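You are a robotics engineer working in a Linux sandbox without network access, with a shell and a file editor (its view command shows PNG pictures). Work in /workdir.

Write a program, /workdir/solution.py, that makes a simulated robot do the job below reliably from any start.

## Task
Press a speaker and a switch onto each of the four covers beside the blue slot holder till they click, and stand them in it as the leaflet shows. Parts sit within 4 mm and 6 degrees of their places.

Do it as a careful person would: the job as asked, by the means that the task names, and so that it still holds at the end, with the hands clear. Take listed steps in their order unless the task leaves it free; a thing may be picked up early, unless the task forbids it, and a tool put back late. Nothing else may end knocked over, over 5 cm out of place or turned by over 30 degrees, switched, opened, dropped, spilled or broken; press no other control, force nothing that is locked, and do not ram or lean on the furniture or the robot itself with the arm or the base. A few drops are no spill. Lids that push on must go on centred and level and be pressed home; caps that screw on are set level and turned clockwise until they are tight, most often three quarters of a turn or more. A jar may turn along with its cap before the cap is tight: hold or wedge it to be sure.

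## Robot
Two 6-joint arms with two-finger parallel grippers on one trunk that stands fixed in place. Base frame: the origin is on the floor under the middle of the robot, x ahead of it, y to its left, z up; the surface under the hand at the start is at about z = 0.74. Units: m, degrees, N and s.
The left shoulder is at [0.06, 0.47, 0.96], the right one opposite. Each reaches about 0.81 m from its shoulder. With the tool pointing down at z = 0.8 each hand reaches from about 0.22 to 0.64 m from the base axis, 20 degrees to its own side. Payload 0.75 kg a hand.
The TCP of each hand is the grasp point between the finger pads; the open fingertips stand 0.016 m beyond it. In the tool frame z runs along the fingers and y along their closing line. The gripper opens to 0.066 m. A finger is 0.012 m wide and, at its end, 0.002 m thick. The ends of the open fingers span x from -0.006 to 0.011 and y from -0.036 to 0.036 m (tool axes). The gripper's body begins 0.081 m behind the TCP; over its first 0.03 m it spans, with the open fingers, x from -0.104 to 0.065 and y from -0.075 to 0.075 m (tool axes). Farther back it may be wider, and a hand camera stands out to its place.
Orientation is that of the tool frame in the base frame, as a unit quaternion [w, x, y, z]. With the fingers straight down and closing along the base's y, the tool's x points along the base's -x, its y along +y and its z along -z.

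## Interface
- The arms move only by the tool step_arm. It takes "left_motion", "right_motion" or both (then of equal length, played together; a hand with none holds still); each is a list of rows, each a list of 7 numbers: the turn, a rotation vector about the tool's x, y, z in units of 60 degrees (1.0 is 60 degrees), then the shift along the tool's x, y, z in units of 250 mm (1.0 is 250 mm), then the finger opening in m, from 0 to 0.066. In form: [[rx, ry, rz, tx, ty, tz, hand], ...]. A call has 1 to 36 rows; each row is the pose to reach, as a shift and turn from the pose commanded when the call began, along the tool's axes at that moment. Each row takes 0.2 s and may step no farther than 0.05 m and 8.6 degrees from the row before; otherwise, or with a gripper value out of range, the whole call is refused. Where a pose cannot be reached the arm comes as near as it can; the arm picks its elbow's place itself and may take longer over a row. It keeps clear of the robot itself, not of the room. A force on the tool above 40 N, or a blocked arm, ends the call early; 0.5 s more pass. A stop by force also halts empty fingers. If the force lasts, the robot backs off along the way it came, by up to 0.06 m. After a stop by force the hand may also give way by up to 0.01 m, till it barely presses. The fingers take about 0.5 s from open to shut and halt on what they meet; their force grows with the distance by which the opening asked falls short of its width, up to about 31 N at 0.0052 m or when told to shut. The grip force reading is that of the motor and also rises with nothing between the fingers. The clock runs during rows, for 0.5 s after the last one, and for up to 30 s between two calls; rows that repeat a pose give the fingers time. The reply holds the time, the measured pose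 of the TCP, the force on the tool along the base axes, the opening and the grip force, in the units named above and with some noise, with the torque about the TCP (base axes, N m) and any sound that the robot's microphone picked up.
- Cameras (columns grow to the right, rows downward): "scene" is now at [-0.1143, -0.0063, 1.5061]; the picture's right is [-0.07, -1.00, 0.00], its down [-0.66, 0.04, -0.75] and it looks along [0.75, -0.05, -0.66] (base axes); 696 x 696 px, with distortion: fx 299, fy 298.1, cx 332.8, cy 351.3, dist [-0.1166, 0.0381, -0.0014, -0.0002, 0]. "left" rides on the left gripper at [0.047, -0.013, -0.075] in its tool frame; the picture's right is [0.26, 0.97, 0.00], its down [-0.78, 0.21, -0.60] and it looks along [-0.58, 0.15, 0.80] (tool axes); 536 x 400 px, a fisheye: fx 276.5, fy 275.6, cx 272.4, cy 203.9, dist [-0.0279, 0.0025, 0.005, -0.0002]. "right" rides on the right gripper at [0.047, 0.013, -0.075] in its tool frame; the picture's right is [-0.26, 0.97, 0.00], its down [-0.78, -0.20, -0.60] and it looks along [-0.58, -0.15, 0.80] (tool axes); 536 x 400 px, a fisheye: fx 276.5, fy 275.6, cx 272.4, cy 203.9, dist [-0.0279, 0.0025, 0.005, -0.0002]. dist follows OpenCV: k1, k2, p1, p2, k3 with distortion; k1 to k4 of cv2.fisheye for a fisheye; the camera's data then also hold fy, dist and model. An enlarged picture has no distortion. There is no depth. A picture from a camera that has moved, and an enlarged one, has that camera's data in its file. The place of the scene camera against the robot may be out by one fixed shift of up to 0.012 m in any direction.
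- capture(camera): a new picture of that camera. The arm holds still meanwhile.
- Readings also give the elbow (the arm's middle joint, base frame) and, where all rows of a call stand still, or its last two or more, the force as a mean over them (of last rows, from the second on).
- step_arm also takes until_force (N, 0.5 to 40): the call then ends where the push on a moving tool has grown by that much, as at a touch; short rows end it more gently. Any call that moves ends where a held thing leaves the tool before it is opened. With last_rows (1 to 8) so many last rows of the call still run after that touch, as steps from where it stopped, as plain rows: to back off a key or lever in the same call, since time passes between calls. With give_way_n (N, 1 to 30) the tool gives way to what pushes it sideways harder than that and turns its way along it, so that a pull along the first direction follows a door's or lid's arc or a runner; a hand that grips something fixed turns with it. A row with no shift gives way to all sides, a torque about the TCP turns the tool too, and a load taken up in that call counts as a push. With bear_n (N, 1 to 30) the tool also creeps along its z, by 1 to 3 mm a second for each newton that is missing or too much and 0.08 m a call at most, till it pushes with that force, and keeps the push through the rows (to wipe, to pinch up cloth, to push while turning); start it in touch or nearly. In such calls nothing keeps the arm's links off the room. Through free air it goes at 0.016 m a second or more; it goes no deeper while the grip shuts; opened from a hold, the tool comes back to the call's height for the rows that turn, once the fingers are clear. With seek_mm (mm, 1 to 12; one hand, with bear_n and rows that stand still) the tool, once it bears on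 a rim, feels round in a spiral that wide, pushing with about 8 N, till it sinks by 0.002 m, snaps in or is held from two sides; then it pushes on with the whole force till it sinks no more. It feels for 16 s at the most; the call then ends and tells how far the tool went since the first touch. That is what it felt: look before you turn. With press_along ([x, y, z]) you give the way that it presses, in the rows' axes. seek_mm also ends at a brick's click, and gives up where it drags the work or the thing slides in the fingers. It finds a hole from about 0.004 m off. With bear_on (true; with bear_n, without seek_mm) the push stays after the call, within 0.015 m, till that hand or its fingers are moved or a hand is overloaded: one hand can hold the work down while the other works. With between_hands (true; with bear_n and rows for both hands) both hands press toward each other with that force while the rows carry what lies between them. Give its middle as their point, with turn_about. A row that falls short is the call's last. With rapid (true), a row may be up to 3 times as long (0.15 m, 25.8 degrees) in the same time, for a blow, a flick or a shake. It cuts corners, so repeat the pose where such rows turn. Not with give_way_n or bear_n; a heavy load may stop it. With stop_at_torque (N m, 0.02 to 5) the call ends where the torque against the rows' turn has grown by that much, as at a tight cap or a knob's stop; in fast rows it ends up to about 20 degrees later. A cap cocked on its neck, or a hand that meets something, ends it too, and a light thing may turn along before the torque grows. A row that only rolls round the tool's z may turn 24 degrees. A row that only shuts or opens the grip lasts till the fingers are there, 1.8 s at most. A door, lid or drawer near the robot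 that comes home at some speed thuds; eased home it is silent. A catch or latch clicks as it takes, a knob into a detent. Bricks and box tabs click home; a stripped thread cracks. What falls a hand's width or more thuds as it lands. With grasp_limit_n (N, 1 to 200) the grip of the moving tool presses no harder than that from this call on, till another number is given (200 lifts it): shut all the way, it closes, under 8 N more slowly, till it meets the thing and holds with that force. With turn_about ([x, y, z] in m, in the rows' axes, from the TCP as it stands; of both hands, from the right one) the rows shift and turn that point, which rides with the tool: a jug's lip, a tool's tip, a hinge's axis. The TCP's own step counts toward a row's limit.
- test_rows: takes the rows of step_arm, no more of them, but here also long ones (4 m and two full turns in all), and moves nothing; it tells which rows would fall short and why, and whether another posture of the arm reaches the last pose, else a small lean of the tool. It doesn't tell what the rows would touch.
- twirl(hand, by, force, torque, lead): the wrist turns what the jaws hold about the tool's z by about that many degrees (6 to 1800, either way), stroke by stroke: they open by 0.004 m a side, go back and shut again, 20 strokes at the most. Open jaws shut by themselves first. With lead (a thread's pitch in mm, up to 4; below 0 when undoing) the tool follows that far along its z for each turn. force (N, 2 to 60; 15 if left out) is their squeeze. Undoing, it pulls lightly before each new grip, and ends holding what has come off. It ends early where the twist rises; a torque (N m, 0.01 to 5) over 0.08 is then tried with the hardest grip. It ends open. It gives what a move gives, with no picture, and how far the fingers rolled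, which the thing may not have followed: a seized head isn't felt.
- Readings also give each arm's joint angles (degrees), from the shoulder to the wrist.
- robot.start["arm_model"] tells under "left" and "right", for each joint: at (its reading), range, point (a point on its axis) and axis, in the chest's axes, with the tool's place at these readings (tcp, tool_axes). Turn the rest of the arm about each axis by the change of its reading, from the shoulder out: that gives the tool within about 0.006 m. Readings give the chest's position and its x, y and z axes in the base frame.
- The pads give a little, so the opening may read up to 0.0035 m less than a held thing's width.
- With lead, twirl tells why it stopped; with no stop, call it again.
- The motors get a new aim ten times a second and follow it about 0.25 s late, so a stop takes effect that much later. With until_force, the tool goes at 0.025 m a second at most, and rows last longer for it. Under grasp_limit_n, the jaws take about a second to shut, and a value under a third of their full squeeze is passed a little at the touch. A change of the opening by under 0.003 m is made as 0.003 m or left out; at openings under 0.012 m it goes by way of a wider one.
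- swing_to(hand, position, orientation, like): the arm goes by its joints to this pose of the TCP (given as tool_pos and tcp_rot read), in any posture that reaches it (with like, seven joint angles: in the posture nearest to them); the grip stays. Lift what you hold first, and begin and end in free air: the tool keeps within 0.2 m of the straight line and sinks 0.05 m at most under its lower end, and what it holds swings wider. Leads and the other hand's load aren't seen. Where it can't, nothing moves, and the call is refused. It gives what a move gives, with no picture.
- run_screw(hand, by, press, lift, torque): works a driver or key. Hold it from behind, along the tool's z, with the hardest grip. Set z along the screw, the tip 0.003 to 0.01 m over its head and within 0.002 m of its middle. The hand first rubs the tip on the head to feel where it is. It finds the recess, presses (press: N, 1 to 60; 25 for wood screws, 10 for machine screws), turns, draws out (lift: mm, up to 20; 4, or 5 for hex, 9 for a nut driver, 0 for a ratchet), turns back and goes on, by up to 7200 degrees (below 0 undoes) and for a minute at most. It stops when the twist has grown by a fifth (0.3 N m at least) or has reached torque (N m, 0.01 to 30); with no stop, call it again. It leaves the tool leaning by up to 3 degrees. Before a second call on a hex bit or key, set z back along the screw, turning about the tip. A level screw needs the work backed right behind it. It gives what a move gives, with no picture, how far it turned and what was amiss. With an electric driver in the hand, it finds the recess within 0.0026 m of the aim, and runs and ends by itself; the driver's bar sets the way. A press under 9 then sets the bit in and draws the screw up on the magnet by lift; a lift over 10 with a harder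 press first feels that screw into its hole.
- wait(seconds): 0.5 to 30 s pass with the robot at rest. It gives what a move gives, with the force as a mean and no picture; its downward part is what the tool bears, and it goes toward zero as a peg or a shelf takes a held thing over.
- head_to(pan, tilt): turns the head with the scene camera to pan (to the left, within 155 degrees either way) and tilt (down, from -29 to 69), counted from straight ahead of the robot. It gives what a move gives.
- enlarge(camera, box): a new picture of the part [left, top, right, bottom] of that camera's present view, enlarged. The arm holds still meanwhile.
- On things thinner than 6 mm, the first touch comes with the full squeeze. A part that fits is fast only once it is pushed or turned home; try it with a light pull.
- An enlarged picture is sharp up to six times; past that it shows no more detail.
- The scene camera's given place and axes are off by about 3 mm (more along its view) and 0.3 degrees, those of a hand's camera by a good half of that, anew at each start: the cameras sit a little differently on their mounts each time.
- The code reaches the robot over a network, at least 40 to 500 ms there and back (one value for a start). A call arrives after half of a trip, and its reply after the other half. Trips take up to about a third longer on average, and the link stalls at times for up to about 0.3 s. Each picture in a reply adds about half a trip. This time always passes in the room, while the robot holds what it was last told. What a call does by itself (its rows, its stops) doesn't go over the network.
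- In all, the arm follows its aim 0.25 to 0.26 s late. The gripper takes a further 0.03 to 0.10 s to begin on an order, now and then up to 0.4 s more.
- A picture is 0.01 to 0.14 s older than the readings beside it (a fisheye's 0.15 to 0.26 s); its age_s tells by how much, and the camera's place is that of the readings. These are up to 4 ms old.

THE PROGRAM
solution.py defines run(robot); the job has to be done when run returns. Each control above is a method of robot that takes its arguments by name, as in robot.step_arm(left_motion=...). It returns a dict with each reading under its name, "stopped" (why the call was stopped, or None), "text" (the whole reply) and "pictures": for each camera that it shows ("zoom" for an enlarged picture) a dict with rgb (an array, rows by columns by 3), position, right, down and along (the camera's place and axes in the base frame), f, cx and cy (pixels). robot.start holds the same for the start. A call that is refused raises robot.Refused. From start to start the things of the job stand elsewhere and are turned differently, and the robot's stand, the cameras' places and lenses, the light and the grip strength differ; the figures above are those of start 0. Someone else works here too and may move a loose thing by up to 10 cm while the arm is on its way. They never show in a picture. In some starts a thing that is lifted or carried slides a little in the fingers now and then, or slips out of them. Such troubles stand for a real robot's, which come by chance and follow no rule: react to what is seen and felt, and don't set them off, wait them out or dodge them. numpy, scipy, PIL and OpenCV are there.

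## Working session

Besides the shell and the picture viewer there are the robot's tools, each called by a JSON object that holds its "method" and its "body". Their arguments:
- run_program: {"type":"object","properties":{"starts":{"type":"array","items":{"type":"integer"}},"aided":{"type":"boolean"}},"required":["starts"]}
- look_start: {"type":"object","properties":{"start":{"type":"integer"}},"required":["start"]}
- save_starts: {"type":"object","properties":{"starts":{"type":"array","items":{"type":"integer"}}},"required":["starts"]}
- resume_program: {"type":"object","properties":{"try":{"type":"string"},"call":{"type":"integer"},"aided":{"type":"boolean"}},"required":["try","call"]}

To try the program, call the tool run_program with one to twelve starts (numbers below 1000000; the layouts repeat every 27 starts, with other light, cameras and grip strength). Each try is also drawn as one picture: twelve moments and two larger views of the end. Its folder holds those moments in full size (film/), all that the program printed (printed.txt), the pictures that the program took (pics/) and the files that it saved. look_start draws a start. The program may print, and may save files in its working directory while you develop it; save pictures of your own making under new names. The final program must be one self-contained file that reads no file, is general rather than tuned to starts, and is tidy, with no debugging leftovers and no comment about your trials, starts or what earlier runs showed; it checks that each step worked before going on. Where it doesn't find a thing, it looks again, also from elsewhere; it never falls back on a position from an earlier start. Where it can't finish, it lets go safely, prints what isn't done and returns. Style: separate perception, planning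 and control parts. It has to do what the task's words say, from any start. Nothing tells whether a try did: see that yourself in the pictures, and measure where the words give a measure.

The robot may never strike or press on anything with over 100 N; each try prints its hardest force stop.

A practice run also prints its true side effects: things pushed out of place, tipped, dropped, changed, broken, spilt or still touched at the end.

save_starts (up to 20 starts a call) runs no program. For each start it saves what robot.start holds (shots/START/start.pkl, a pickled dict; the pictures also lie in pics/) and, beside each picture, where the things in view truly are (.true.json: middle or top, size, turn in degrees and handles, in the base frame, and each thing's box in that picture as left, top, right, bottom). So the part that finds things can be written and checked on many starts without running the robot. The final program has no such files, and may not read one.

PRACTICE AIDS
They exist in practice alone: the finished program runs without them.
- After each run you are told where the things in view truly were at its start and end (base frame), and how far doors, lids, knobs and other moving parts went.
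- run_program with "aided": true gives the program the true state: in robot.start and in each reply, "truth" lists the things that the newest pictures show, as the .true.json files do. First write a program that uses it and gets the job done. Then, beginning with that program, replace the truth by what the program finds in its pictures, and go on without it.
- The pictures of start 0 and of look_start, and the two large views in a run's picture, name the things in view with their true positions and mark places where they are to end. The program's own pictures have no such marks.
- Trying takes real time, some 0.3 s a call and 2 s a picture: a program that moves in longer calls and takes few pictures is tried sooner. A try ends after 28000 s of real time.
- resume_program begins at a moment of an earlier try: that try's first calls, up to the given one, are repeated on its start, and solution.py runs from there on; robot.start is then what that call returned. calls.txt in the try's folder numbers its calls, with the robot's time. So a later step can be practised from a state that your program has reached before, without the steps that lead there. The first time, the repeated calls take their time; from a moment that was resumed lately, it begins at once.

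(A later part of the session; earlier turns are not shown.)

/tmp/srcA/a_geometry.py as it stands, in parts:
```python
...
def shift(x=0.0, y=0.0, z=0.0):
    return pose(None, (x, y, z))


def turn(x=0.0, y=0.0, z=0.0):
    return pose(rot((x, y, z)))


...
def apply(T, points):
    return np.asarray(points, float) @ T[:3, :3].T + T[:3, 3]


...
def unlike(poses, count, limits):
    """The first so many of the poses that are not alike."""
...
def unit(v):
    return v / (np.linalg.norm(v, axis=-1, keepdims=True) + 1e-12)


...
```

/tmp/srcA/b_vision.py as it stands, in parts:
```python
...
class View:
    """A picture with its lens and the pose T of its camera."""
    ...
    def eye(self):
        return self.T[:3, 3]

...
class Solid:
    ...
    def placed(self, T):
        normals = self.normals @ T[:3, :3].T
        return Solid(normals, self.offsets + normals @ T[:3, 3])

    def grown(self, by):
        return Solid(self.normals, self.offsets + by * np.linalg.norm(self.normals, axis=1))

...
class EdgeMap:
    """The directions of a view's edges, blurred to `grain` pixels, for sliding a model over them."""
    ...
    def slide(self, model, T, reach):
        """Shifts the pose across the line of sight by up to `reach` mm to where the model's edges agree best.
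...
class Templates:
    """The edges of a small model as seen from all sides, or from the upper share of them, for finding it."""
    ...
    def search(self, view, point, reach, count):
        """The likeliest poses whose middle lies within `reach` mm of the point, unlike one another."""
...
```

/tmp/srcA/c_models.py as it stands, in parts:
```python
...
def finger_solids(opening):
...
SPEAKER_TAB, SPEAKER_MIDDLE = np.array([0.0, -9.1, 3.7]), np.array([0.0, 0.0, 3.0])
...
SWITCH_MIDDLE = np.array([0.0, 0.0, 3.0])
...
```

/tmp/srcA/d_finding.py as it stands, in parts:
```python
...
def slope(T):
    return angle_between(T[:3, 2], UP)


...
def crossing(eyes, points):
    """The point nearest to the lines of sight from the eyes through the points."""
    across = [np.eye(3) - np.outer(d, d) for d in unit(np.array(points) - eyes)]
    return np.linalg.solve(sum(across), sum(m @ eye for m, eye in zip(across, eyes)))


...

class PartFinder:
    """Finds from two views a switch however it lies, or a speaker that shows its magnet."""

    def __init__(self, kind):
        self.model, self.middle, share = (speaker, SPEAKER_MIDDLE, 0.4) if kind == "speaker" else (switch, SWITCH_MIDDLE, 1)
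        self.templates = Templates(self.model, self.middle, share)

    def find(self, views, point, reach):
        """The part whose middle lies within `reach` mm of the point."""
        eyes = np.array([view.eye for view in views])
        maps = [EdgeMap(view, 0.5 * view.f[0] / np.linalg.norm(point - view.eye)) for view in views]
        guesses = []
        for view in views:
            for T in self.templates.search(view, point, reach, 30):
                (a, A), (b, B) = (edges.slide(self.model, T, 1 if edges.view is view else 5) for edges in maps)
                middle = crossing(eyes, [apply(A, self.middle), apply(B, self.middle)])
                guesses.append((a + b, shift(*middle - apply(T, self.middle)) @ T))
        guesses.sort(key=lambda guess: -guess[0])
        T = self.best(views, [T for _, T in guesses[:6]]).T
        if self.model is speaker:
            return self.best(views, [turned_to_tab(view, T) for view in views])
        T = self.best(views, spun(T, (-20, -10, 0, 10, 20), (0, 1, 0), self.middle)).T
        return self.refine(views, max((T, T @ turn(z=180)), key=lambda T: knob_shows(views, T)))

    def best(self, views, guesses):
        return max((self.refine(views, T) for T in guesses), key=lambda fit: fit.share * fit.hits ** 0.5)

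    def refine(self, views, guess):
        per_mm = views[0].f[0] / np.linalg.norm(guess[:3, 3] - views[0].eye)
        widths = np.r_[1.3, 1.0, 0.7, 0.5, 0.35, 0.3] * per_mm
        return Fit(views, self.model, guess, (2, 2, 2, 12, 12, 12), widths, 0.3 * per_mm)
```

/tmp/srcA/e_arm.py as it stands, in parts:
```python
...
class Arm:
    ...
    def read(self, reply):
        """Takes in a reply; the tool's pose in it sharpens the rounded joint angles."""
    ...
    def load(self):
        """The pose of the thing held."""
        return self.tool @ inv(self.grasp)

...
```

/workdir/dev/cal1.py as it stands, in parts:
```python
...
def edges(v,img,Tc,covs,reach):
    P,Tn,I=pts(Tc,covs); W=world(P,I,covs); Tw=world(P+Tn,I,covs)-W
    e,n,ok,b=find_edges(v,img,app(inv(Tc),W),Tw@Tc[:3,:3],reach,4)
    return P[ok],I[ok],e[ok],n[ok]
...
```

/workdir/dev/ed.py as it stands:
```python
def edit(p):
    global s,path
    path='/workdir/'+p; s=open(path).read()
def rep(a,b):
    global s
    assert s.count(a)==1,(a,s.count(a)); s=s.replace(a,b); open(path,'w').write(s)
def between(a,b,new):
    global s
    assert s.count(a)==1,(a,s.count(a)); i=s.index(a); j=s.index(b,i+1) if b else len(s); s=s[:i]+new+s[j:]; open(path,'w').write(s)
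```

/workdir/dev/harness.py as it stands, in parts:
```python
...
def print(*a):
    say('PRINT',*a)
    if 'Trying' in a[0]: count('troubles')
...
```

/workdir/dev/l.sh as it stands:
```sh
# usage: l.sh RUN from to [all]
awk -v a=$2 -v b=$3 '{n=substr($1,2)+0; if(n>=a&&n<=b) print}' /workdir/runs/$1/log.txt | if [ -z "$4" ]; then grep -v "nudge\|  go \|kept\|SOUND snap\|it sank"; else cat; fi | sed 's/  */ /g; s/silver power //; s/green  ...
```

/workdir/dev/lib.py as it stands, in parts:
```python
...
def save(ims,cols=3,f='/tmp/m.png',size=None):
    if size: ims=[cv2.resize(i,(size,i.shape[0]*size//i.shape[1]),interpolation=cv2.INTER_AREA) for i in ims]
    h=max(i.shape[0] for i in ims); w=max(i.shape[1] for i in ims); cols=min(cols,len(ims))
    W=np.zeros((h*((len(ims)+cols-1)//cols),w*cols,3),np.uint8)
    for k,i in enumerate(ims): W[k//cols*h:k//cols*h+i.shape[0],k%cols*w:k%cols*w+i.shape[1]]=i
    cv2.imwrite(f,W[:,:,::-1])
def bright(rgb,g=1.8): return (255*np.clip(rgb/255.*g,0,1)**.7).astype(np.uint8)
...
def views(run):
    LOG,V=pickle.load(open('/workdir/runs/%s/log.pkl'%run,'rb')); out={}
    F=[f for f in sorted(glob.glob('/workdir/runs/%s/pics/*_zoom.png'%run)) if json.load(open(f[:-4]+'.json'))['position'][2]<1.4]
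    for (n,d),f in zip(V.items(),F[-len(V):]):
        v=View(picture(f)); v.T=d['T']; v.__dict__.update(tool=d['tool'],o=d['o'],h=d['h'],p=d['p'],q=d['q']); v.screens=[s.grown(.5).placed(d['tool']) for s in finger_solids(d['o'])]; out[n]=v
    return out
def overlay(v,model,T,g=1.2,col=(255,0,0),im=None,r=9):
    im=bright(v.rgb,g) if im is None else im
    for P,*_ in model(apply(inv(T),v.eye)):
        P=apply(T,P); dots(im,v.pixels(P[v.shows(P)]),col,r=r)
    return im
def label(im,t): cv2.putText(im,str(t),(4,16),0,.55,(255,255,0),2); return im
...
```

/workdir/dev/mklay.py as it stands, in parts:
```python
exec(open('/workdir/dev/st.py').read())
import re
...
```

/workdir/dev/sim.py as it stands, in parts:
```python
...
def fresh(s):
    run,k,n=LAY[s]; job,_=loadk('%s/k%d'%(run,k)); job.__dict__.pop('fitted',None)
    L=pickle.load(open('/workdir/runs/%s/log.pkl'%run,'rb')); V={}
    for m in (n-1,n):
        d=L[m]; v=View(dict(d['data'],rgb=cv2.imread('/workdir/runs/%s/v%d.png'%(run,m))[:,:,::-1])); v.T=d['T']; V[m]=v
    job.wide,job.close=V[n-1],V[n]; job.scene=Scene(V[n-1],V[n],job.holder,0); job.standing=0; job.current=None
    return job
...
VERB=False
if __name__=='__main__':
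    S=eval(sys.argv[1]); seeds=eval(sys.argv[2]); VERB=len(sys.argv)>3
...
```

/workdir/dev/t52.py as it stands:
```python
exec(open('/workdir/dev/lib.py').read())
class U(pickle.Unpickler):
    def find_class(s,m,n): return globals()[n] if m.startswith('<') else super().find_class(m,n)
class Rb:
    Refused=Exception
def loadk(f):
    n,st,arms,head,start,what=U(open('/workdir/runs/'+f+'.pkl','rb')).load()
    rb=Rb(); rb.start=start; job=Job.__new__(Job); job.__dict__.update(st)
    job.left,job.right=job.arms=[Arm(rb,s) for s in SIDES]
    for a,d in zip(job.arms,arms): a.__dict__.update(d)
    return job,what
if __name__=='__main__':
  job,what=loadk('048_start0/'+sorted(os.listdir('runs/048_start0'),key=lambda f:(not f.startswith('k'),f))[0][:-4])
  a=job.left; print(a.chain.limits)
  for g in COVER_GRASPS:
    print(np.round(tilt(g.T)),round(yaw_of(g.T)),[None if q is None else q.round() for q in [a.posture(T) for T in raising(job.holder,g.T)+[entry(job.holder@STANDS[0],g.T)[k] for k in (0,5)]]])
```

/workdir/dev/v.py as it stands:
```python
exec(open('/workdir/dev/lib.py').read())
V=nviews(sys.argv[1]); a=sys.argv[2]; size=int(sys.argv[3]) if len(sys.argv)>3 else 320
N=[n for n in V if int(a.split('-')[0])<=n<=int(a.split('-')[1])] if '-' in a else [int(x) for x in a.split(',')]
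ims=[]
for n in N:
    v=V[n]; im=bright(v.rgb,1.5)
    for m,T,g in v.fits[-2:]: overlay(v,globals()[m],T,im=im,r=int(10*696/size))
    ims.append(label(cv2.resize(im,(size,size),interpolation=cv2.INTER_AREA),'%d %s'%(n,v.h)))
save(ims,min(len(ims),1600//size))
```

```bash
cd /workdir && python3 dev/v.py 054_start24 396,398,400,402,431,433,455,457,459,461,494,496,498,500,441 320; W=230 sh dev/l.sh 054_start24 439 450 all
```

```text
[439 977s] fit 439 switch 0.64 186 off [-1.3 -0.2 0.1 -0.1 0.1 -0.1] tilt 91
[439 977s] EXAMINE -> True cpu 13.1
[439 977s] plan_picking -> None cpu 0.3
[439 977s] plan_nudge -> (1.73 left G(w0 o0 t90 c0.0) [-1.7 -9.8 0. ]) cpu 3.6
[439 977s] COME_TO left switch<[291.3 58.7 749.5] 19> G(w0 o0 t90 c0.0)
[440 987s] go left [309. 71. 799.] err [-0.2 -0.9 -0.6] [-0.1 -0. 0.1] q [56. 36. 88. 3. 54. 47.]
[441 987s] fit 441 switch 0.56 145 off [-2.5 -0.4 0. 0.2 0.4 1.1] tilt 90
[442 991s] go left [307. 71. 774.] err [-0.5 0.3 -0.2] [0.3 0.3 0. ] q [58. 37. 91. -1. 48. 52.]
[443 991s] fit 443 switch 0.57 191 off [ 0.6 0.1 0.2 -0.9 -0.5 -3.2] tilt 91
[444 995s] go left [307. 73. 774.] err [-0.3 -0.8 1.1] [0.3 0.1 0.2] q [57. 36. 94. -0. 43. 51.]
[445 998s] settle left [ 0.3 -2. 0.4] F [ 3.2 -4.1 -1.4]
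[446 1000s] go left [307. 74. 774.] err [-0.2 -0.1 0.2] [ 0.3 -0.1 0.1] q [57. 36. 95. -1. 43. 51.]
[447 1002s] settle left [ 0.7 -0.8 -0.1] F [0.7 0.1 0.8]
[447 1002s] approach left 1.20 0.90 calls 4 err [ 0.6 0.2 -0.3] own 
[448 1004s] go left [307. 62. 762.] err [ 2. -0.1 0.2] [-0. -0.3 0.3] q [57. 40. 89. 4. 47. 47.]
[449 1007s] go left [309. 65. 807.] err [-0. -2.2 1.9] [-0.3 -0.1 0. ] q [57. 34. 89. 4. 52. 47.]
[449 1007s] FIT_PART -> False cpu 20.3
[449 1007s] kept k449 advance
[450 1010s] go left [314. 473. 960.] err [ 1.9 -0.8 0.2] [-0.2 -0.2 0. ] q [ 0. -14. 124. 0. 70. 0.]
```

View /tmp/m.png

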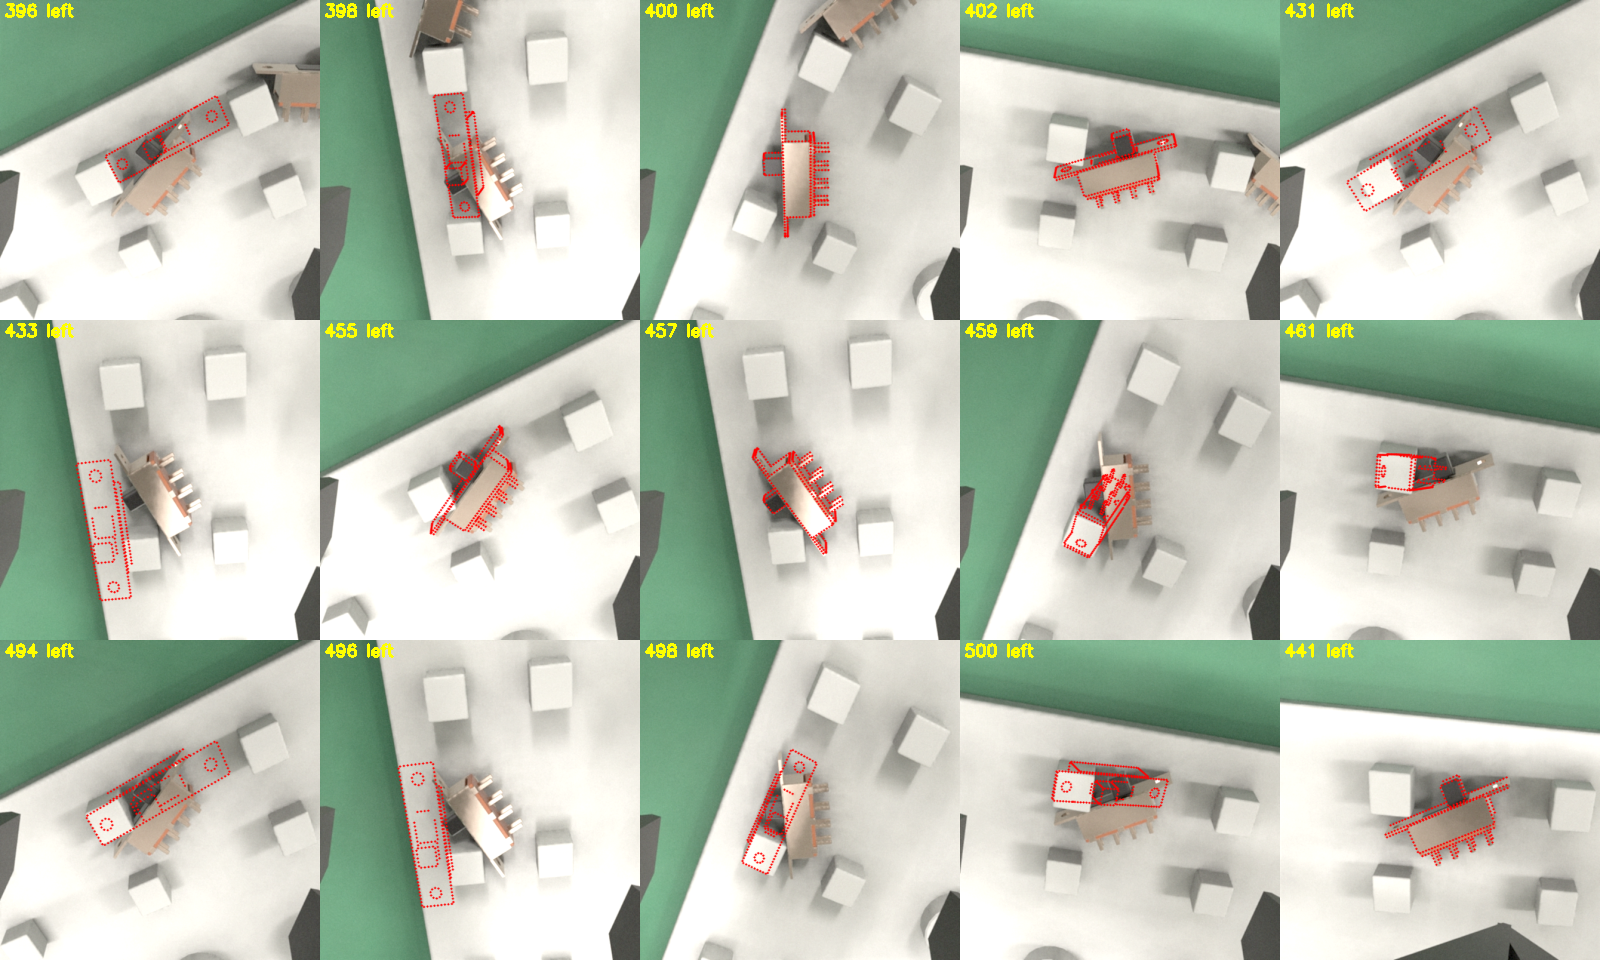

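```bash
cd /workdir && sed -n '/^class EdgeMap/,$p' src/b_vision.py; sed -n '/^def colour/,/^class/p' src/b_vision.py | head -50; ls dev; grep -h "   find" runs/04[79]_*/log.txt runs/05*/log.txt | wc -l
```

```text
class EdgeMap:
    """The directions of a view's edges, blurred to `grain` pixels, for sliding a model over them."""

    def __init__(self, view, grain, channel=colour):
        self.view, self.grain = view, max(1.0, grain)
        image = channel(cv2.GaussianBlur(view.rgb, (0, 0), 0.5 * self.grain))
        self.directions = edge_directions(cv2.resize(image, None, fx=1 / self.grain, fy=1 / self.grain))

    def agreement(self, model, T, poses):
        """How well the model's edges, as seen at the pose T, agree with the picture at each of the poses."""
        view, directions = self.view, np.pad(self.directions, 1)
        points, tangents = join([group[:2] for group in model(apply(inv(T), view.eye))])
        seen = view.shows(apply(T, points))
        uv, ahead = (view.pixels(apply_each(poses, p[seen])) for p in (points, points + 0.05 * tangents))
        u, v = np.moveaxis(np.int32((uv + 0.5) / self.grain + 1), -1, 0)
        found = directions[np.clip(v, 0, directions.shape[0] - 1), np.clip(u, 0, directions.shape[1] - 1)]
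        return -((unit(ahead - uv) @ (1, -1j)) ** 2 * found).real.sum(1)

    def slide(self, model, T, reach):
        """Shifts the pose across the line of sight by up to `reach` mm to where the model's edges agree best.

        Gives the agreement (1 at the most) and that pose.
        """
        view = self.view
        points, tangents = join([group[:2] for group in model(apply(inv(T), view.eye))])
        points, tangents = apply(T, points), tangents @ T[:3, :3].T
        seen = view.shows(points)
        if seen.sum() < 10:
            return 0.0, T
        uv = view.pixels(points[seen])
        along = unit(view.pixels(points[seen] + 0.05 * tangents[seen]) - uv) @ (1, 1j)
        scale = view.f[0] / self.grain / apply(inv(view.T), T[:3, 3])[2]
        n = int(np.ceil(reach * scale))
        windows = sliding_window_view(np.pad(self.directions, n + 1), (2 * n + 1, 2 * n + 1))
        u, v = np.int32((uv + 0.5) / self.grain + 1).T
        scores = -np.tensordot(np.complex64(along.conj() ** 2), windows[v, u], 1).real / len(u)
        row, column = np.unravel_index(scores.argmax(), scores.shape)
        return float(scores.max()), shift(*view.T[:3, :2] @ (column - n, row - n) / scale) @ T


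def facing(direction):
    """A turn that takes z to the direction."""
    z = unit(np.asarray(direction, float))
    x = unit(np.cross((0.01, 0.02, 1) if abs(z[2]) < 0.9 else (1, 0, 0), z))
    return pose(np.c_[x, np.cross(z, x), z])


class Templates:
    """The edges of a small model as seen from all sides, or from the upper share of them, for finding it."""

    def __init__(self, model, middle, share, radius=16, grain=0.6, sides=220, rolls=32):
        self.grain, self.half = grain, int(radius / grain) + 1
        self.poses, cells, values = [], [], []
        for k in range(int(share * sides)):
            z, a = (2 * k + 1) / sides - 1, 2.39996 * k
            side = inv(facing((np.sqrt(1 - z * z) * np.cos(a), np.sqrt(1 - z * z) * np.sin(a), z))) @ shift(*-middle)
            points, tangents = join([group[:2] for group in model(apply(inv(side), (0, 0, -140)))])
            points, tangents = apply(side, points)[:, :2] @ (1, 1j), (tangents @ side[:3, :3].T)[:, :2] @ (1, 1j)
            weights = -(tangents.conj() / (np.abs(tangents) + 1e-6)) ** 2 * np.abs(tangents)
            weights /= np.abs(weights).sum() ** 0.6 * 100 ** 0.4
            for roll in np.arange(rolls) * 360 / rolls:
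                spin = np.exp(1j * np.radians(roll))
                at = np.round(points * spin / grain) + self.half * (1 + 1j)
                self.poses.append(turn(z=roll) @ side)
                cells.append(np.int32(at.imag * (2 * self.half + 1) + at.real))
                values.append(np.complex64(weights / spin ** 2))
        self.matrix = csr_matrix((np.concatenate(values), np.concatenate(cells), np.cumsum([0, *map(len, cells)])),
                                 (len(cells), (2 * self.half + 1) ** 2))

    def search(self, view, point, reach, count):
        """The likeliest poses whose middle lies within `reach` mm of the point, unlike one another."""
        n, plane = int(reach / self.grain), shift(*point) @ facing(point - view.eye)
        fine = np.arange(-3 * (n + self.half) - 1, 3 * (n + self.half) + 2) * self.grain / 3
        image = cv2.GaussianBlur(colour(view.rectified(plane, fine, fine)), (0, 0), 1.2)[1::3, 1::3]
        windows = sliding_window_view(edge_directions(image), (2 * n + 1, 2 * n + 1)).reshape(-1, (2 * n + 1) ** 2)
        scores = (self.matrix @ windows).real
        rows, columns = self.grain * (np.array(np.divmod(scores.argmax(1), 2 * n + 1)) - n)
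        return unlike((plane @ shift(columns[k], rows[k]) @ self.poses[k]
                       for k in np.argsort(-scores.max(1))[:40 * count]), count, (3, 22))


class Matches:
    """Edges of a model at the pose T, matched to one view.

    A model is a function of the eye's place that gives groups of
    (points, tangents, channel, polarity, least step), all in the model's frame.
    """

    def __init__(self, view, model, T, reach, offset):
        self.view, self.looked = view, 0
        found = [(np.zeros((0, 3)), np.zeros((0, 2)), np.zeros((0, 2)))]
        for points, tangents, *how in model(apply(inv(T), view.eye)):
            seen = view.shows(apply(T, points))
            if seen.any():
                pixels, across, steps = find_edges(view, apply(T, points[seen]), tangents[seen] @ T[:3, :3].T,
                                                   reach, offset, *how)
                found.append((points[seen][steps > 0], pixels[steps > 0], across[steps > 0]))
                self.looked += seen.sum()
        self.points, self.pixels, self.across = join(found)

    def errors(self, T, offset):
        return ((self.view.pixels(apply(T, self.points)) + offset - self.pixels) * self.across).sum(1)


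class Fit:
    """The pose T that brings a model's edges onto those in the views.

    `slack` tells how far the pose may lie from the guess, in mm along and degrees about the model's
    axes; `reaches` are the widths of the searches, and `play` how far each view may be off, in pixels.
    """

    def __init__(self, views, model, guess, slack, reaches, play=0.0):
        slack = np.asarray(slack, float)
        x = np.zeros(6 + 2 * len(views))
        for reach in reaches:
            offsets = play * x[6:].reshape(-1, 2)
            self.matches = [Matches(view, model, guess @ step(x[:6] * slack), reach, offset)
                            for view, offset in zip(views, offsets)]

            def errors(x):
                T = guess @ step(x[:6] * slack)
                return np.concatenate([m.errors(T, play * own) for m, own in zip(self.matches, x[6:].reshape(-1, 2))])

            scale = max(0.3, reach / 5)
            for _ in range(4):
                e = errors(x)
                J = np.stack([(errors(x + 1e-3 * d) - e) * 1e3 for d in np.eye(len(x))], 1)
                weights = 1 / (scale ** 2 + e ** 2) / 4
                normal = J.T @ (J * weights[:, None]) + np.eye(len(x))
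                x = x - np.linalg.solve(normal, J.T @ (e * weights) + x)
        self.T, self.offsets = guess @ step(x[:6] * slack), play * x[6:].reshape(-1, 2)
        self.hits = int((np.abs(errors(x)) < 0.7).sum())
        self.share = self.hits / max(1, sum(m.looked for m in self.matches))
        self.covariance = np.linalg.inv(normal)[:6, :6] * np.outer(slack, slack)


def colour(rgb):
    return rgb / np.sqrt(3)


def find_edges(view, points, tangents, reach, offset, channel=colour, polarity=0, least=4.0):
    """Looks across each model edge for the strongest step in the picture.

    Polarity +1 asks for a rise toward the outside of an outline that runs anticlockwise.
    Gives the pixels found, the directions across the edges, and the steps (0 where none).
    """
    uv = view.pixels(points) + offset
    along = unit(view.pixels(points + 0.05 * tangents) + offset - uv)
    across = np.c_[-along[:, 1], along[:, 0]]
    steps = np.arange(-reach - 3, reach + 3.01, 0.5)
    lines = uv[:, None] + steps[:, None] * across[:, None]
    profile = channel(np.mean([view.colours(lines + s * along[:, None]) for s in (-1.3, 0, 1.3)], 0))
    slope = 2 * gaussian_filter1d(profile, 2, axis=1, order=1, mode="nearest")
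    slope = polarity * slope[..., 0] if polarity else np.linalg.norm(slope, axis=-1)
    peaks = (slope[:, 6:-6] >= slope[:, 5:-7]) & (slope[:, 6:-6] >= slope[:, 7:-5])
    merit = np.sqrt(np.maximum(slope[:, 6:-6], 0)) * peaks * (1 - 0.6 * (steps[6:-6] / reach) ** 2)
    rows, best = np.arange(len(uv)), merit.argmax(1) + 6
    a, b, c = (slope[rows, best + k] for k in (-1, 0, 1))
    found = steps[best] + 0.25 * np.clip((a - c) / np.minimum(a - 2 * b + c, -1e-9), -1, 1)
    return uv + found[:, None] * across, across, b * (merit.max(1) > 0) * (b > least)


def edge_directions(image, faint=3.0):
    """The direction across the edge at each pixel, as a complex number of twice the angle and of length 0 to 1."""
    gx, gy = (cv2.Sobel(np.float32(image), cv2.CV_32F, *d, scale=0.125) for d in ((1, 0), (0, 1)))
    doubled = np.atleast_3d((gx + 1j * gy) ** 2).sum(-1)
    return np.complex64(doubled / (np.abs(doubled) + faint ** 2))


class EdgeMap:
a1.py
a2.py
a3.py
a4.py
a5.py
arm.py
base.py
cal1.pkl
cal1.py
cal2.py
cal3.pkl
cal3.py
cal4.py
collect.py
covT.pkl
ctl0.py
e1.py
e2.py
e3.py
e4.py
e5.py
ed.py
fake.py
g1.py
g2.py
g3.py
g4.py
g5.py
g6.py
g7.py
geo.py
harness.py
kin.py
l.sh
lay.json
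lib.py
lint.py
m1.py
mklay.py
mont.py
nud.py
presses.py
rel.py
scenes.pkl
show.py
sim.py
st.py
sum.py
sw.pkl
t10.py
t11.py
t12.py
t13.py
t14.py
t15.py
t16.py
t17.py
t2.py
t20.py
t21.py
t22.py
t23.py
t24.py
t25.py
t3.py
t4.py
t40.py
t5.py
t50.py
t51.py
t52.py
t53.py
t54.py
t55.py
t56.py
t57.py
t58.py
t6.py
t60.py
t61.py
t7.py
t8.py
t9.py
t_survey.py
tv.pkl
tv.py
v.py
vis.py
x1.py
x10.py
x11.py
x12.py
x13.py
x14.py
x15.py
x16.py
x17.py
x18.py
x19.py
x2.py
x20.py
x21.py
x22.py
x23.py
x3.py
x30.py
x31.py
x32.py
x33.py
x34.py
x35.py
x36.py
x37.py
x38.py
x39.py
x4.py
x40.py
x41.py
x42.py
x5.py
x6.py
x7.py
x8.py
x9.py
265
```

```bash
cd /workdir && cat > dev/t62.py <<'E'
exec(open('/workdir/dev/st.py').read())
import re
def cases():
    out=[]
    for d in sorted(glob.glob('/workdir/runs/04[79]_*')+glob.glob('/workdir/runs/05[0-4]*')):
        for m in re.finditer(r'find (switch |speaker )?(\d+) (\d+) ([\d.]+) (\d+)',open(d+'/log.txt').read()):
            if m[1]!='speaker ': out.append((d.split('/')[-1],int(m[2]),int(m[3]),float(m[4]),int(m[5])))
    return out
_L={}
def view(run,n):
    if run not in _L: _L[run]=pickle.load(open('/workdir/runs/%s/log.pkl'%run,'rb'))
    d=_L[run][n]; v=View(dict(d['data'],rgb=cv2.imread('/workdir/runs/%s/v%d.png'%(run,n))[:,:,::-1])); v.__dict__.update({k:x for k,x in d.items() if k!='data'}); v.call=n
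    v.screens=[s.grown(.5).placed(d['tool']) for s in finger_solids(d['o'])] if 'tool' in d else []
    return v
if __name__=='__main__':
    C=cases(); print(len(C),np.histogram([c[3] for c in C],np.arange(0,1.01,.05))[0])
    ims=[]
    for c in C:
        if c[3]<0.56 and 'start24' not in c[0]:
            v=view(c[0],c[1]); im=bright(v.rgb,1.3); overlay(v,switch,v.fits[-1][1],im=im,r=22)
            ims.append(label(cv2.resize(im,(200,200),interpolation=cv2.INTER_AREA),'%s %d %.2f'%(c[0].replace('start',''),c[1],c[3])))
    print(len(ims)); save(ims,9)
E
python3 dev/t62.py
```

```text
247 [ 2  0  4 16 21  5  2  0  0  2  6 24 48 85 25  6  1  0  0  0]
25
```

View /tmp/m.png

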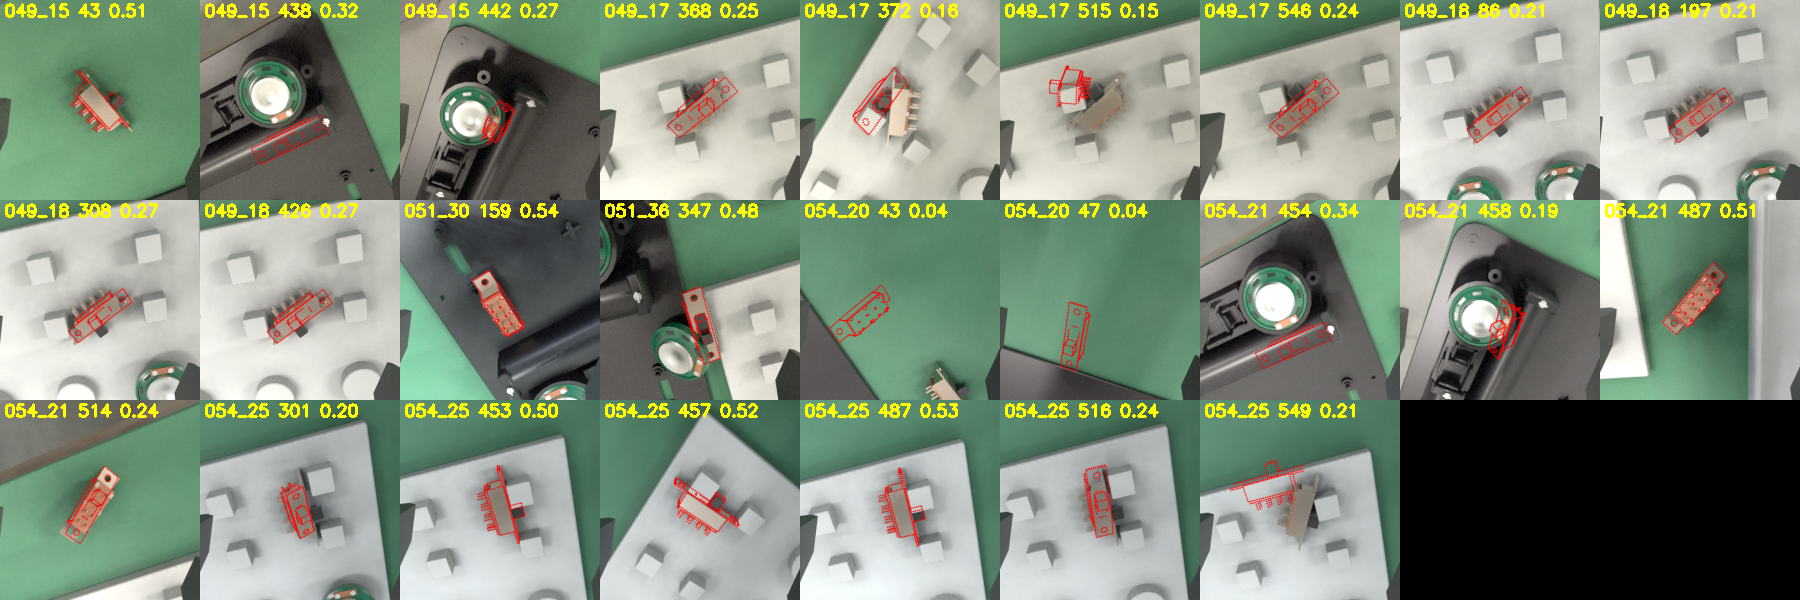

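```bash
cd /workdir && python3 - <<'E'
exec(open('/workdir/dev/ed.py').read())
edit('src/d_finding.py')
between('''class PartFinder:''','''        if self.model is speaker:''','''class PartFinder:
    """Finds from two views a switch however it lies, or a speaker that shows its magnet."""

    def __init__(self, kind):
        if kind == "speaker":
            self.model, self.middle, self.rests = speaker, SPEAKER_MIDDLE, [[np.eye(4)]]
        else:
            self.model, self.middle = switch, SWITCH_MIDDLE
            self.rests = [[turn(z=a) @ turn(y=90) for a in range(0, 360, 6)], [turn(z=a) for a in range(0, 180, 6)]]
        self.templates = Templates(self.model, self.middle, 0.4 if kind == "speaker" else 1)

    def find(self, views, point, reach):
        """The part whose middle lies within `reach` mm of the point."""
        def likeliest(poses, count, *reaches):
            found = []
            for T in poses:
                (a, A), (b, B) = (edges.slide(self.model, T, by) for edges, by in zip(maps, reaches))
                sights = [apply(A, self.middle), apply(B, self.middle)]
                middle = crossing(eyes, sights)
                miss = np.linalg.norm(np.cross(middle - eyes[0], unit(sights[0] - eyes[0])))
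                found.append((a + b - miss / 20, shift(*middle - apply(T, self.middle)) @ T))
            return [T for _, T in sorted(found, key=lambda guess: -guess[0])[:count]]

        eyes = np.array([view.eye for view in views])
        maps = [EdgeMap(view, 0.5 * view.f[0] / np.linalg.norm(point - view.eye)) for view in views]
        guesses = [T for turns in self.rests
                   for T in likeliest([shift(*point) @ T @ shift(*-self.middle) for T in turns], 2, reach, reach)]
        for view, *reaches in ((views[0], 1, 5), (views[1], 5, 1)):
            guesses += likeliest(self.templates.search(view, point, reach, 30), 3, *reaches)
        T = self.best(views, guesses).T
''')
E
sed -n '/^class PartFinder/,$p' src/d_finding.py | sed -n 28,45p
cat > dev/t63.py <<'E'
exec(open('/workdir/dev/t62.py').read().split("if __name__=='__main__':\n    C=")[0])
C=cases(); F=PartFinder('switch'); part=int(sys.argv[1]); sel=eval(sys.argv[2])
for c in [c for k,c in enumerate(C) if sel(k,c)][part::2]:
    V=[view(c[0],c[1]),view(c[0],c[2])]; t=time.process_time(); f=F.find(V,V[0].p,9)
    print(c,'-> %.2f %d tilt %d'%(f.share,f.hits,slope(f.T)),'%.1fs'%(time.process_time()-t),'BETTER' if f.share>c[3]+.05 else 'WORSE' if f.share<c[3]-.04 else '',flush=True)
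E
export OMP_NUM_THREADS=1; for p in 0 1; do python3 dev/t63.py $p "lambda k,c: c[3]<0.56 or k%8==0" > /tmp/f$p.txt 2>&1 & done; wait; sort /tmp/f0.txt /tmp/f1.txt
```

```text
        for view, *reaches in ((views[0], 1, 5), (views[1], 5, 1)):
            guesses += likeliest(self.templates.search(view, point, reach, 30), 3, *reaches)
        T = self.best(views, guesses).T
        if self.model is speaker:
            return self.best(views, [turned_to_tab(view, T) for view in views])
        T = self.best(views, spun(T, (-20, -10, 0, 10, 20), (0, 1, 0), self.middle)).T
        return self.refine(views, max((T, T @ turn(z=180)), key=lambda T: knob_shows(views, T)))

    def best(self, views, guesses):
        return max((self.refine(views, T) for T in guesses), key=lambda fit: fit.share * fit.hits ** 0.5)

    def refine(self, views, guess):
        per_mm = views[0].f[0] / np.linalg.norm(guess[:3, 3] - views[0].eye)
        widths = np.r_[1.3, 1.0, 0.7, 0.5, 0.35, 0.3] * per_mm
        return Fit(views, self.model, guess, (2, 2, 2, 12, 12, 12), widths, 0.3 * per_mm)


('047_start1', 43, 45, 0.69, 384) -> 0.69 384 tilt 87 8.6s 
('049_start11', 80, 82, 0.6, 371) -> 0.60 371 tilt 120 8.3s 
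('049_start13', 78, 80, 0.64, 327) -> 0.64 327 tilt 0 7.8s 
('049_start14', 357, 359, 0.7, 354) -> 0.70 354 tilt 0 7.8s 
('049_start15', 43, 45, 0.51, 227) -> 0.66 434 tilt 89 7.7s BETTER
('049_start15', 438, 440, 0.32, 148) -> 0.32 148 tilt 168 7.7s 
('049_start15', 442, 444, 0.27, 132) -> 0.27 132 tilt 55 7.7s 
('049_start17', 194, 196, 0.69, 337) -> 0.69 337 tilt 0 7.6s 
('049_start17', 368, 370, 0.25, 122) -> 0.31 154 tilt 0 7.8s BETTER
('049_start17', 372, 374, 0.16, 85) -> 0.60 315 tilt 88 8.3s BETTER
('049_start17', 515, 517, 0.15, 85) -> 0.59 357 tilt 89 8.1s BETTER
('049_start17', 519, 521, 0.58, 328) -> 0.58 328 tilt 89 7.9s 
('049_start17', 546, 548, 0.24, 118) -> 0.58 353 tilt 89 7.7s BETTER
('049_start18', 197, 199, 0.21, 85) -> 0.33 168 tilt 105 7.5s BETTER
('049_start18', 205, 207, 0.77, 429) -> 0.77 429 tilt 88 7.8s 
('049_start18', 308, 310, 0.27, 109) -> 0.71 444 tilt 89 7.9s BETTER
('049_start18', 426, 428, 0.27, 107) -> 0.73 458 tilt 89 7.6s BETTER
('049_start18', 86, 88, 0.21, 84) -> 0.70 438 tilt 89 7.9s BETTER
('049_start19', 84, 86, 0.62, 314) -> 0.62 314 tilt 0 8.1s 
('049_start8', 485, 487, 0.65, 283) -> 0.65 283 tilt 71 8.2s 
('049_start8', 82, 84, 0.72, 446) -> 0.72 446 tilt 89 8.4s 
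('050_start8', 489, 491, 0.63, 270) -> 0.63 270 tilt 71 8.1s 
('051_start28', 43, 45, 0.74, 418) -> 0.74 418 tilt 87 8.3s 
('051_start29', 332, 334, 0.65, 406) -> 0.65 406 tilt 89 8.0s 
('051_start30', 159, 161, 0.54, 270) -> 0.54 270 tilt 16 7.9s 
('051_start36', 111, 113, 0.68, 417) -> 0.68 417 tilt 90 8.2s 
('051_start36', 347, 349, 0.48, 220) -> 0.48 220 tilt 167 8.3s 
('051_start36', 383, 385, 0.73, 367) -> 0.73 367 tilt 66 8.2s 
('051_start42', 122, 124, 0.63, 315) -> 0.63 315 tilt 0 7.6s 
('054_start20', 43, 45, 0.04, 17) -> 0.05 25 tilt 6 7.6s 
('054_start20', 47, 49, 0.04, 18) -> 0.03 18 tilt 14 8.6s 
('054_start20', 99, 101, 0.64, 356) -> 0.62 345 tilt 89 8.6s 
('054_start21', 454, 456, 0.34, 155) -> 0.34 155 tilt 168 8.7s 
('054_start21', 458, 460, 0.19, 114) -> 0.19 114 tilt 131 8.4s 
('054_start21', 487, 489, 0.51, 223) -> 0.51 223 tilt 17 8.0s 
('054_start21', 514, 516, 0.24, 113) -> 0.38 168 tilt 16 7.8s BETTER
('054_start22', 302, 304, 0.67, 311) -> 0.67 311 tilt 0 6.6s 
('054_start24', 212, 214, 0.23, 105) -> 0.53 327 tilt 90 7.1s BETTER
('054_start24', 216, 218, 0.62, 361) -> 0.62 361 tilt 90 8.1s 
('054_start24', 222, 224, 0.2, 84) -> 0.61 383 tilt 90 7.2s BETTER
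('054_start24', 396, 398, 0.25, 102) -> 0.55 336 tilt 89 8.1s BETTER
('054_start24', 431, 433, 0.2, 94) -> 0.55 339 tilt 89 7.1s BETTER
('054_start24', 435, 437, 0.6, 349) -> 0.60 349 tilt 90 7.9s 
('054_start24', 455, 457, 0.46, 286) -> 0.53 323 tilt 90 7.1s BETTER
('054_start24', 459, 461, 0.15, 74) -> 0.61 361 tilt 91 8.1s BETTER
('054_start24', 486, 488, 0.2, 85) -> 0.20 85 tilt 88 7.4s 
('054_start24', 490, 492, 0.19, 96) -> 0.19 95 tilt 158 8.2s 
('054_start24', 494, 496, 0.23, 95) -> 0.51 317 tilt 90 8.1s BETTER
('054_start24', 498, 500, 0.16, 77) -> 0.59 347 tilt 91 8.4s BETTER
('054_start24', 525, 527, 0.18, 76) -> 0.46 290 tilt 89 8.3s BETTER
('054_start24', 529, 531, 0.16, 76) -> 0.58 346 tilt 91 8.2s BETTER
('054_start24', 556, 558, 0.15, 80) -> 0.15 80 tilt 60 7.4s 
('054_start24', 560, 562, 0.15, 58) -> 0.15 58 tilt 160 7.7s 
('054_start24', 564, 566, 0.18, 98) -> 0.53 327 tilt 90 8.3s BETTER
('054_start24', 568, 570, 0.16, 76) -> 0.55 331 tilt 90 7.5s BETTER
('054_start24', 595, 597, 0.16, 86) -> 0.16 86 tilt 132 7.5s 
('054_start24', 599, 601, 0.19, 82) -> 0.19 82 tilt 149 7.3s 
('054_start24', 603, 605, 0.22, 121) -> 0.55 341 tilt 89 8.6s BETTER
('054_start24', 607, 609, 0.18, 83) -> 0.56 337 tilt 91 8.2s BETTER
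('054_start24', 634, 636, 0.2, 72) -> 0.20 72 tilt 62 8.1s 
('054_start24', 638, 640, 0.16, 105) -> 0.16 105 tilt 63 8.4s 
('054_start24', 642, 644, 0.19, 94) -> 0.54 331 tilt 90 9.0s BETTER
('054_start24', 646, 648, 0.2, 76) -> 0.55 324 tilt 90 8.2s BETTER
('054_start24', 673, 675, 0.21, 72) -> 0.21 72 tilt 63 8.2s 
('054_start24', 677, 679, 0.18, 96) -> 0.18 96 tilt 133 7.9s 
('054_start24', 681, 683, 0.23, 117) -> 0.52 326 tilt 90 8.2s BETTER
('054_start24', 685, 687, 0.18, 84) -> 0.58 352 tilt 90 8.0s BETTER
('054_start24', 712, 714, 0.21, 61) -> 0.21 61 tilt 67 7.7s 
('054_start24', 716, 718, 0.19, 86) -> 0.19 89 tilt 134 7.9s 
('054_start24', 720, 722, 0.23, 114) -> 0.51 320 tilt 89 8.0s BETTER
('054_start24', 724, 726, 0.2, 94) -> 0.59 354 tilt 90 8.1s BETTER
('054_start24', 79, 81, 0.22, 95) -> 0.55 339 tilt 90 7.5s BETTER
('054_start25', 301, 303, 0.2, 92) -> 0.58 357 tilt 90 8.1s BETTER
('054_start25', 305, 307, 0.6, 386) -> 0.60 386 tilt 89 7.9s 
('054_start25', 453, 455, 0.5, 309) -> 0.50 309 tilt 89 8.1s 
('054_start25', 457, 459, 0.52, 337) -> 0.52 337 tilt 89 8.4s 
('054_start25', 487, 489, 0.53, 334) -> 0.53 334 tilt 89 7.7s 
('054_start25', 516, 518, 0.24, 117) -> 0.55 345 tilt 89 8.0s BETTER
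('054_start25', 549, 551, 0.21, 119) -> 0.53 332 tilt 90 7.1s BETTER
('054_start31', 317, 319, 0.65, 395) -> 0.65 395 tilt 89 7.6s 
('054_start33', 387, 389, 0.73, 450) -> 0.73 450 tilt 89 8.4s 
('054_start34', 479, 481, 0.57, 352) -> 0.57 352 tilt 90 7.6s 
('054_start35', 232, 234, 0.64, 430) -> 0.64 430 tilt 122 8.2s 
```

```bash
cd /workdir && python3 - <<'E'
exec(open('/workdir/dev/ed.py').read())
edit('src/d_finding.py')
rep("            return [T for _, T in sorted(found, key=lambda guess: -guess[0])[:count]]","            return unlike([T for _, T in sorted(found, key=lambda guess: -guess[0])], count, (1.5, 10))")
rep("for T in turns], 2, reach, reach)]","for T in turns], 3, reach, reach)]")
E
sed -n '/^def unlike/,/^def /p;/^def alike/,/^def /p' src/a_geometry.py
cat > dev/t64.py <<'E'
exec(open('/workdir/dev/t62.py').read().split("if __name__=='__main__':\n    C=")[0])
F=PartFinder('switch'); ims=[]
for c in [('049_start17',368,370),('049_start18',197,199),('054_start21',514,516),('054_start24',525,527),('054_start24',486,488)]:
    V=[view(c[0],c[1]),view(c[0],c[2])]; f=F.find(V,V[0].p,9); print(c,f.share,f.hits,slope(f.T),apply(f.T,SWITCH_MIDDLE)-V[0].p)
    ims+=[overlay(v,switch,f.T,r=14) for v in V]
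save(ims,4,size=400)
E
python3 dev/t64.py
```

```text
def alike(A, B, limits):
    """Whether two poses lie within a distance and an angle of each other."""
    return np.all(np.less(gap(A, B), limits))


def unlike(poses, count, limits):
def unlike(poses, count, limits):
    """The first so many of the poses that are not alike."""
    found = []
    for T in poses:
        if len(found) < count and not any(alike(T, other, limits) for other in found):
            found.append(T)
    return found


def scattered(poses, spread, count, chance):
('049_start17', 368, 370) 0.27234927234927236 131 3.3005696796773445 [-0.64 -0.71 -2.89]
('049_start18', 197, 199) 0.3287671232876712 168 105.63811927865088 [ 2.63 -1.38 -3.91]
('054_start21', 514, 516) 0.3792325056433409 168 16.65695516516316 [-3.03 -1.86  0.35]
('054_start24', 525, 527) 0.4625199362041467 290 89.88626106572546 [-0.53 -1.44 -3.43]
('054_start24', 486, 488) 0.20334928229665072 85 88.16476632742128 [ 7.39 -5.55 10.34]
```

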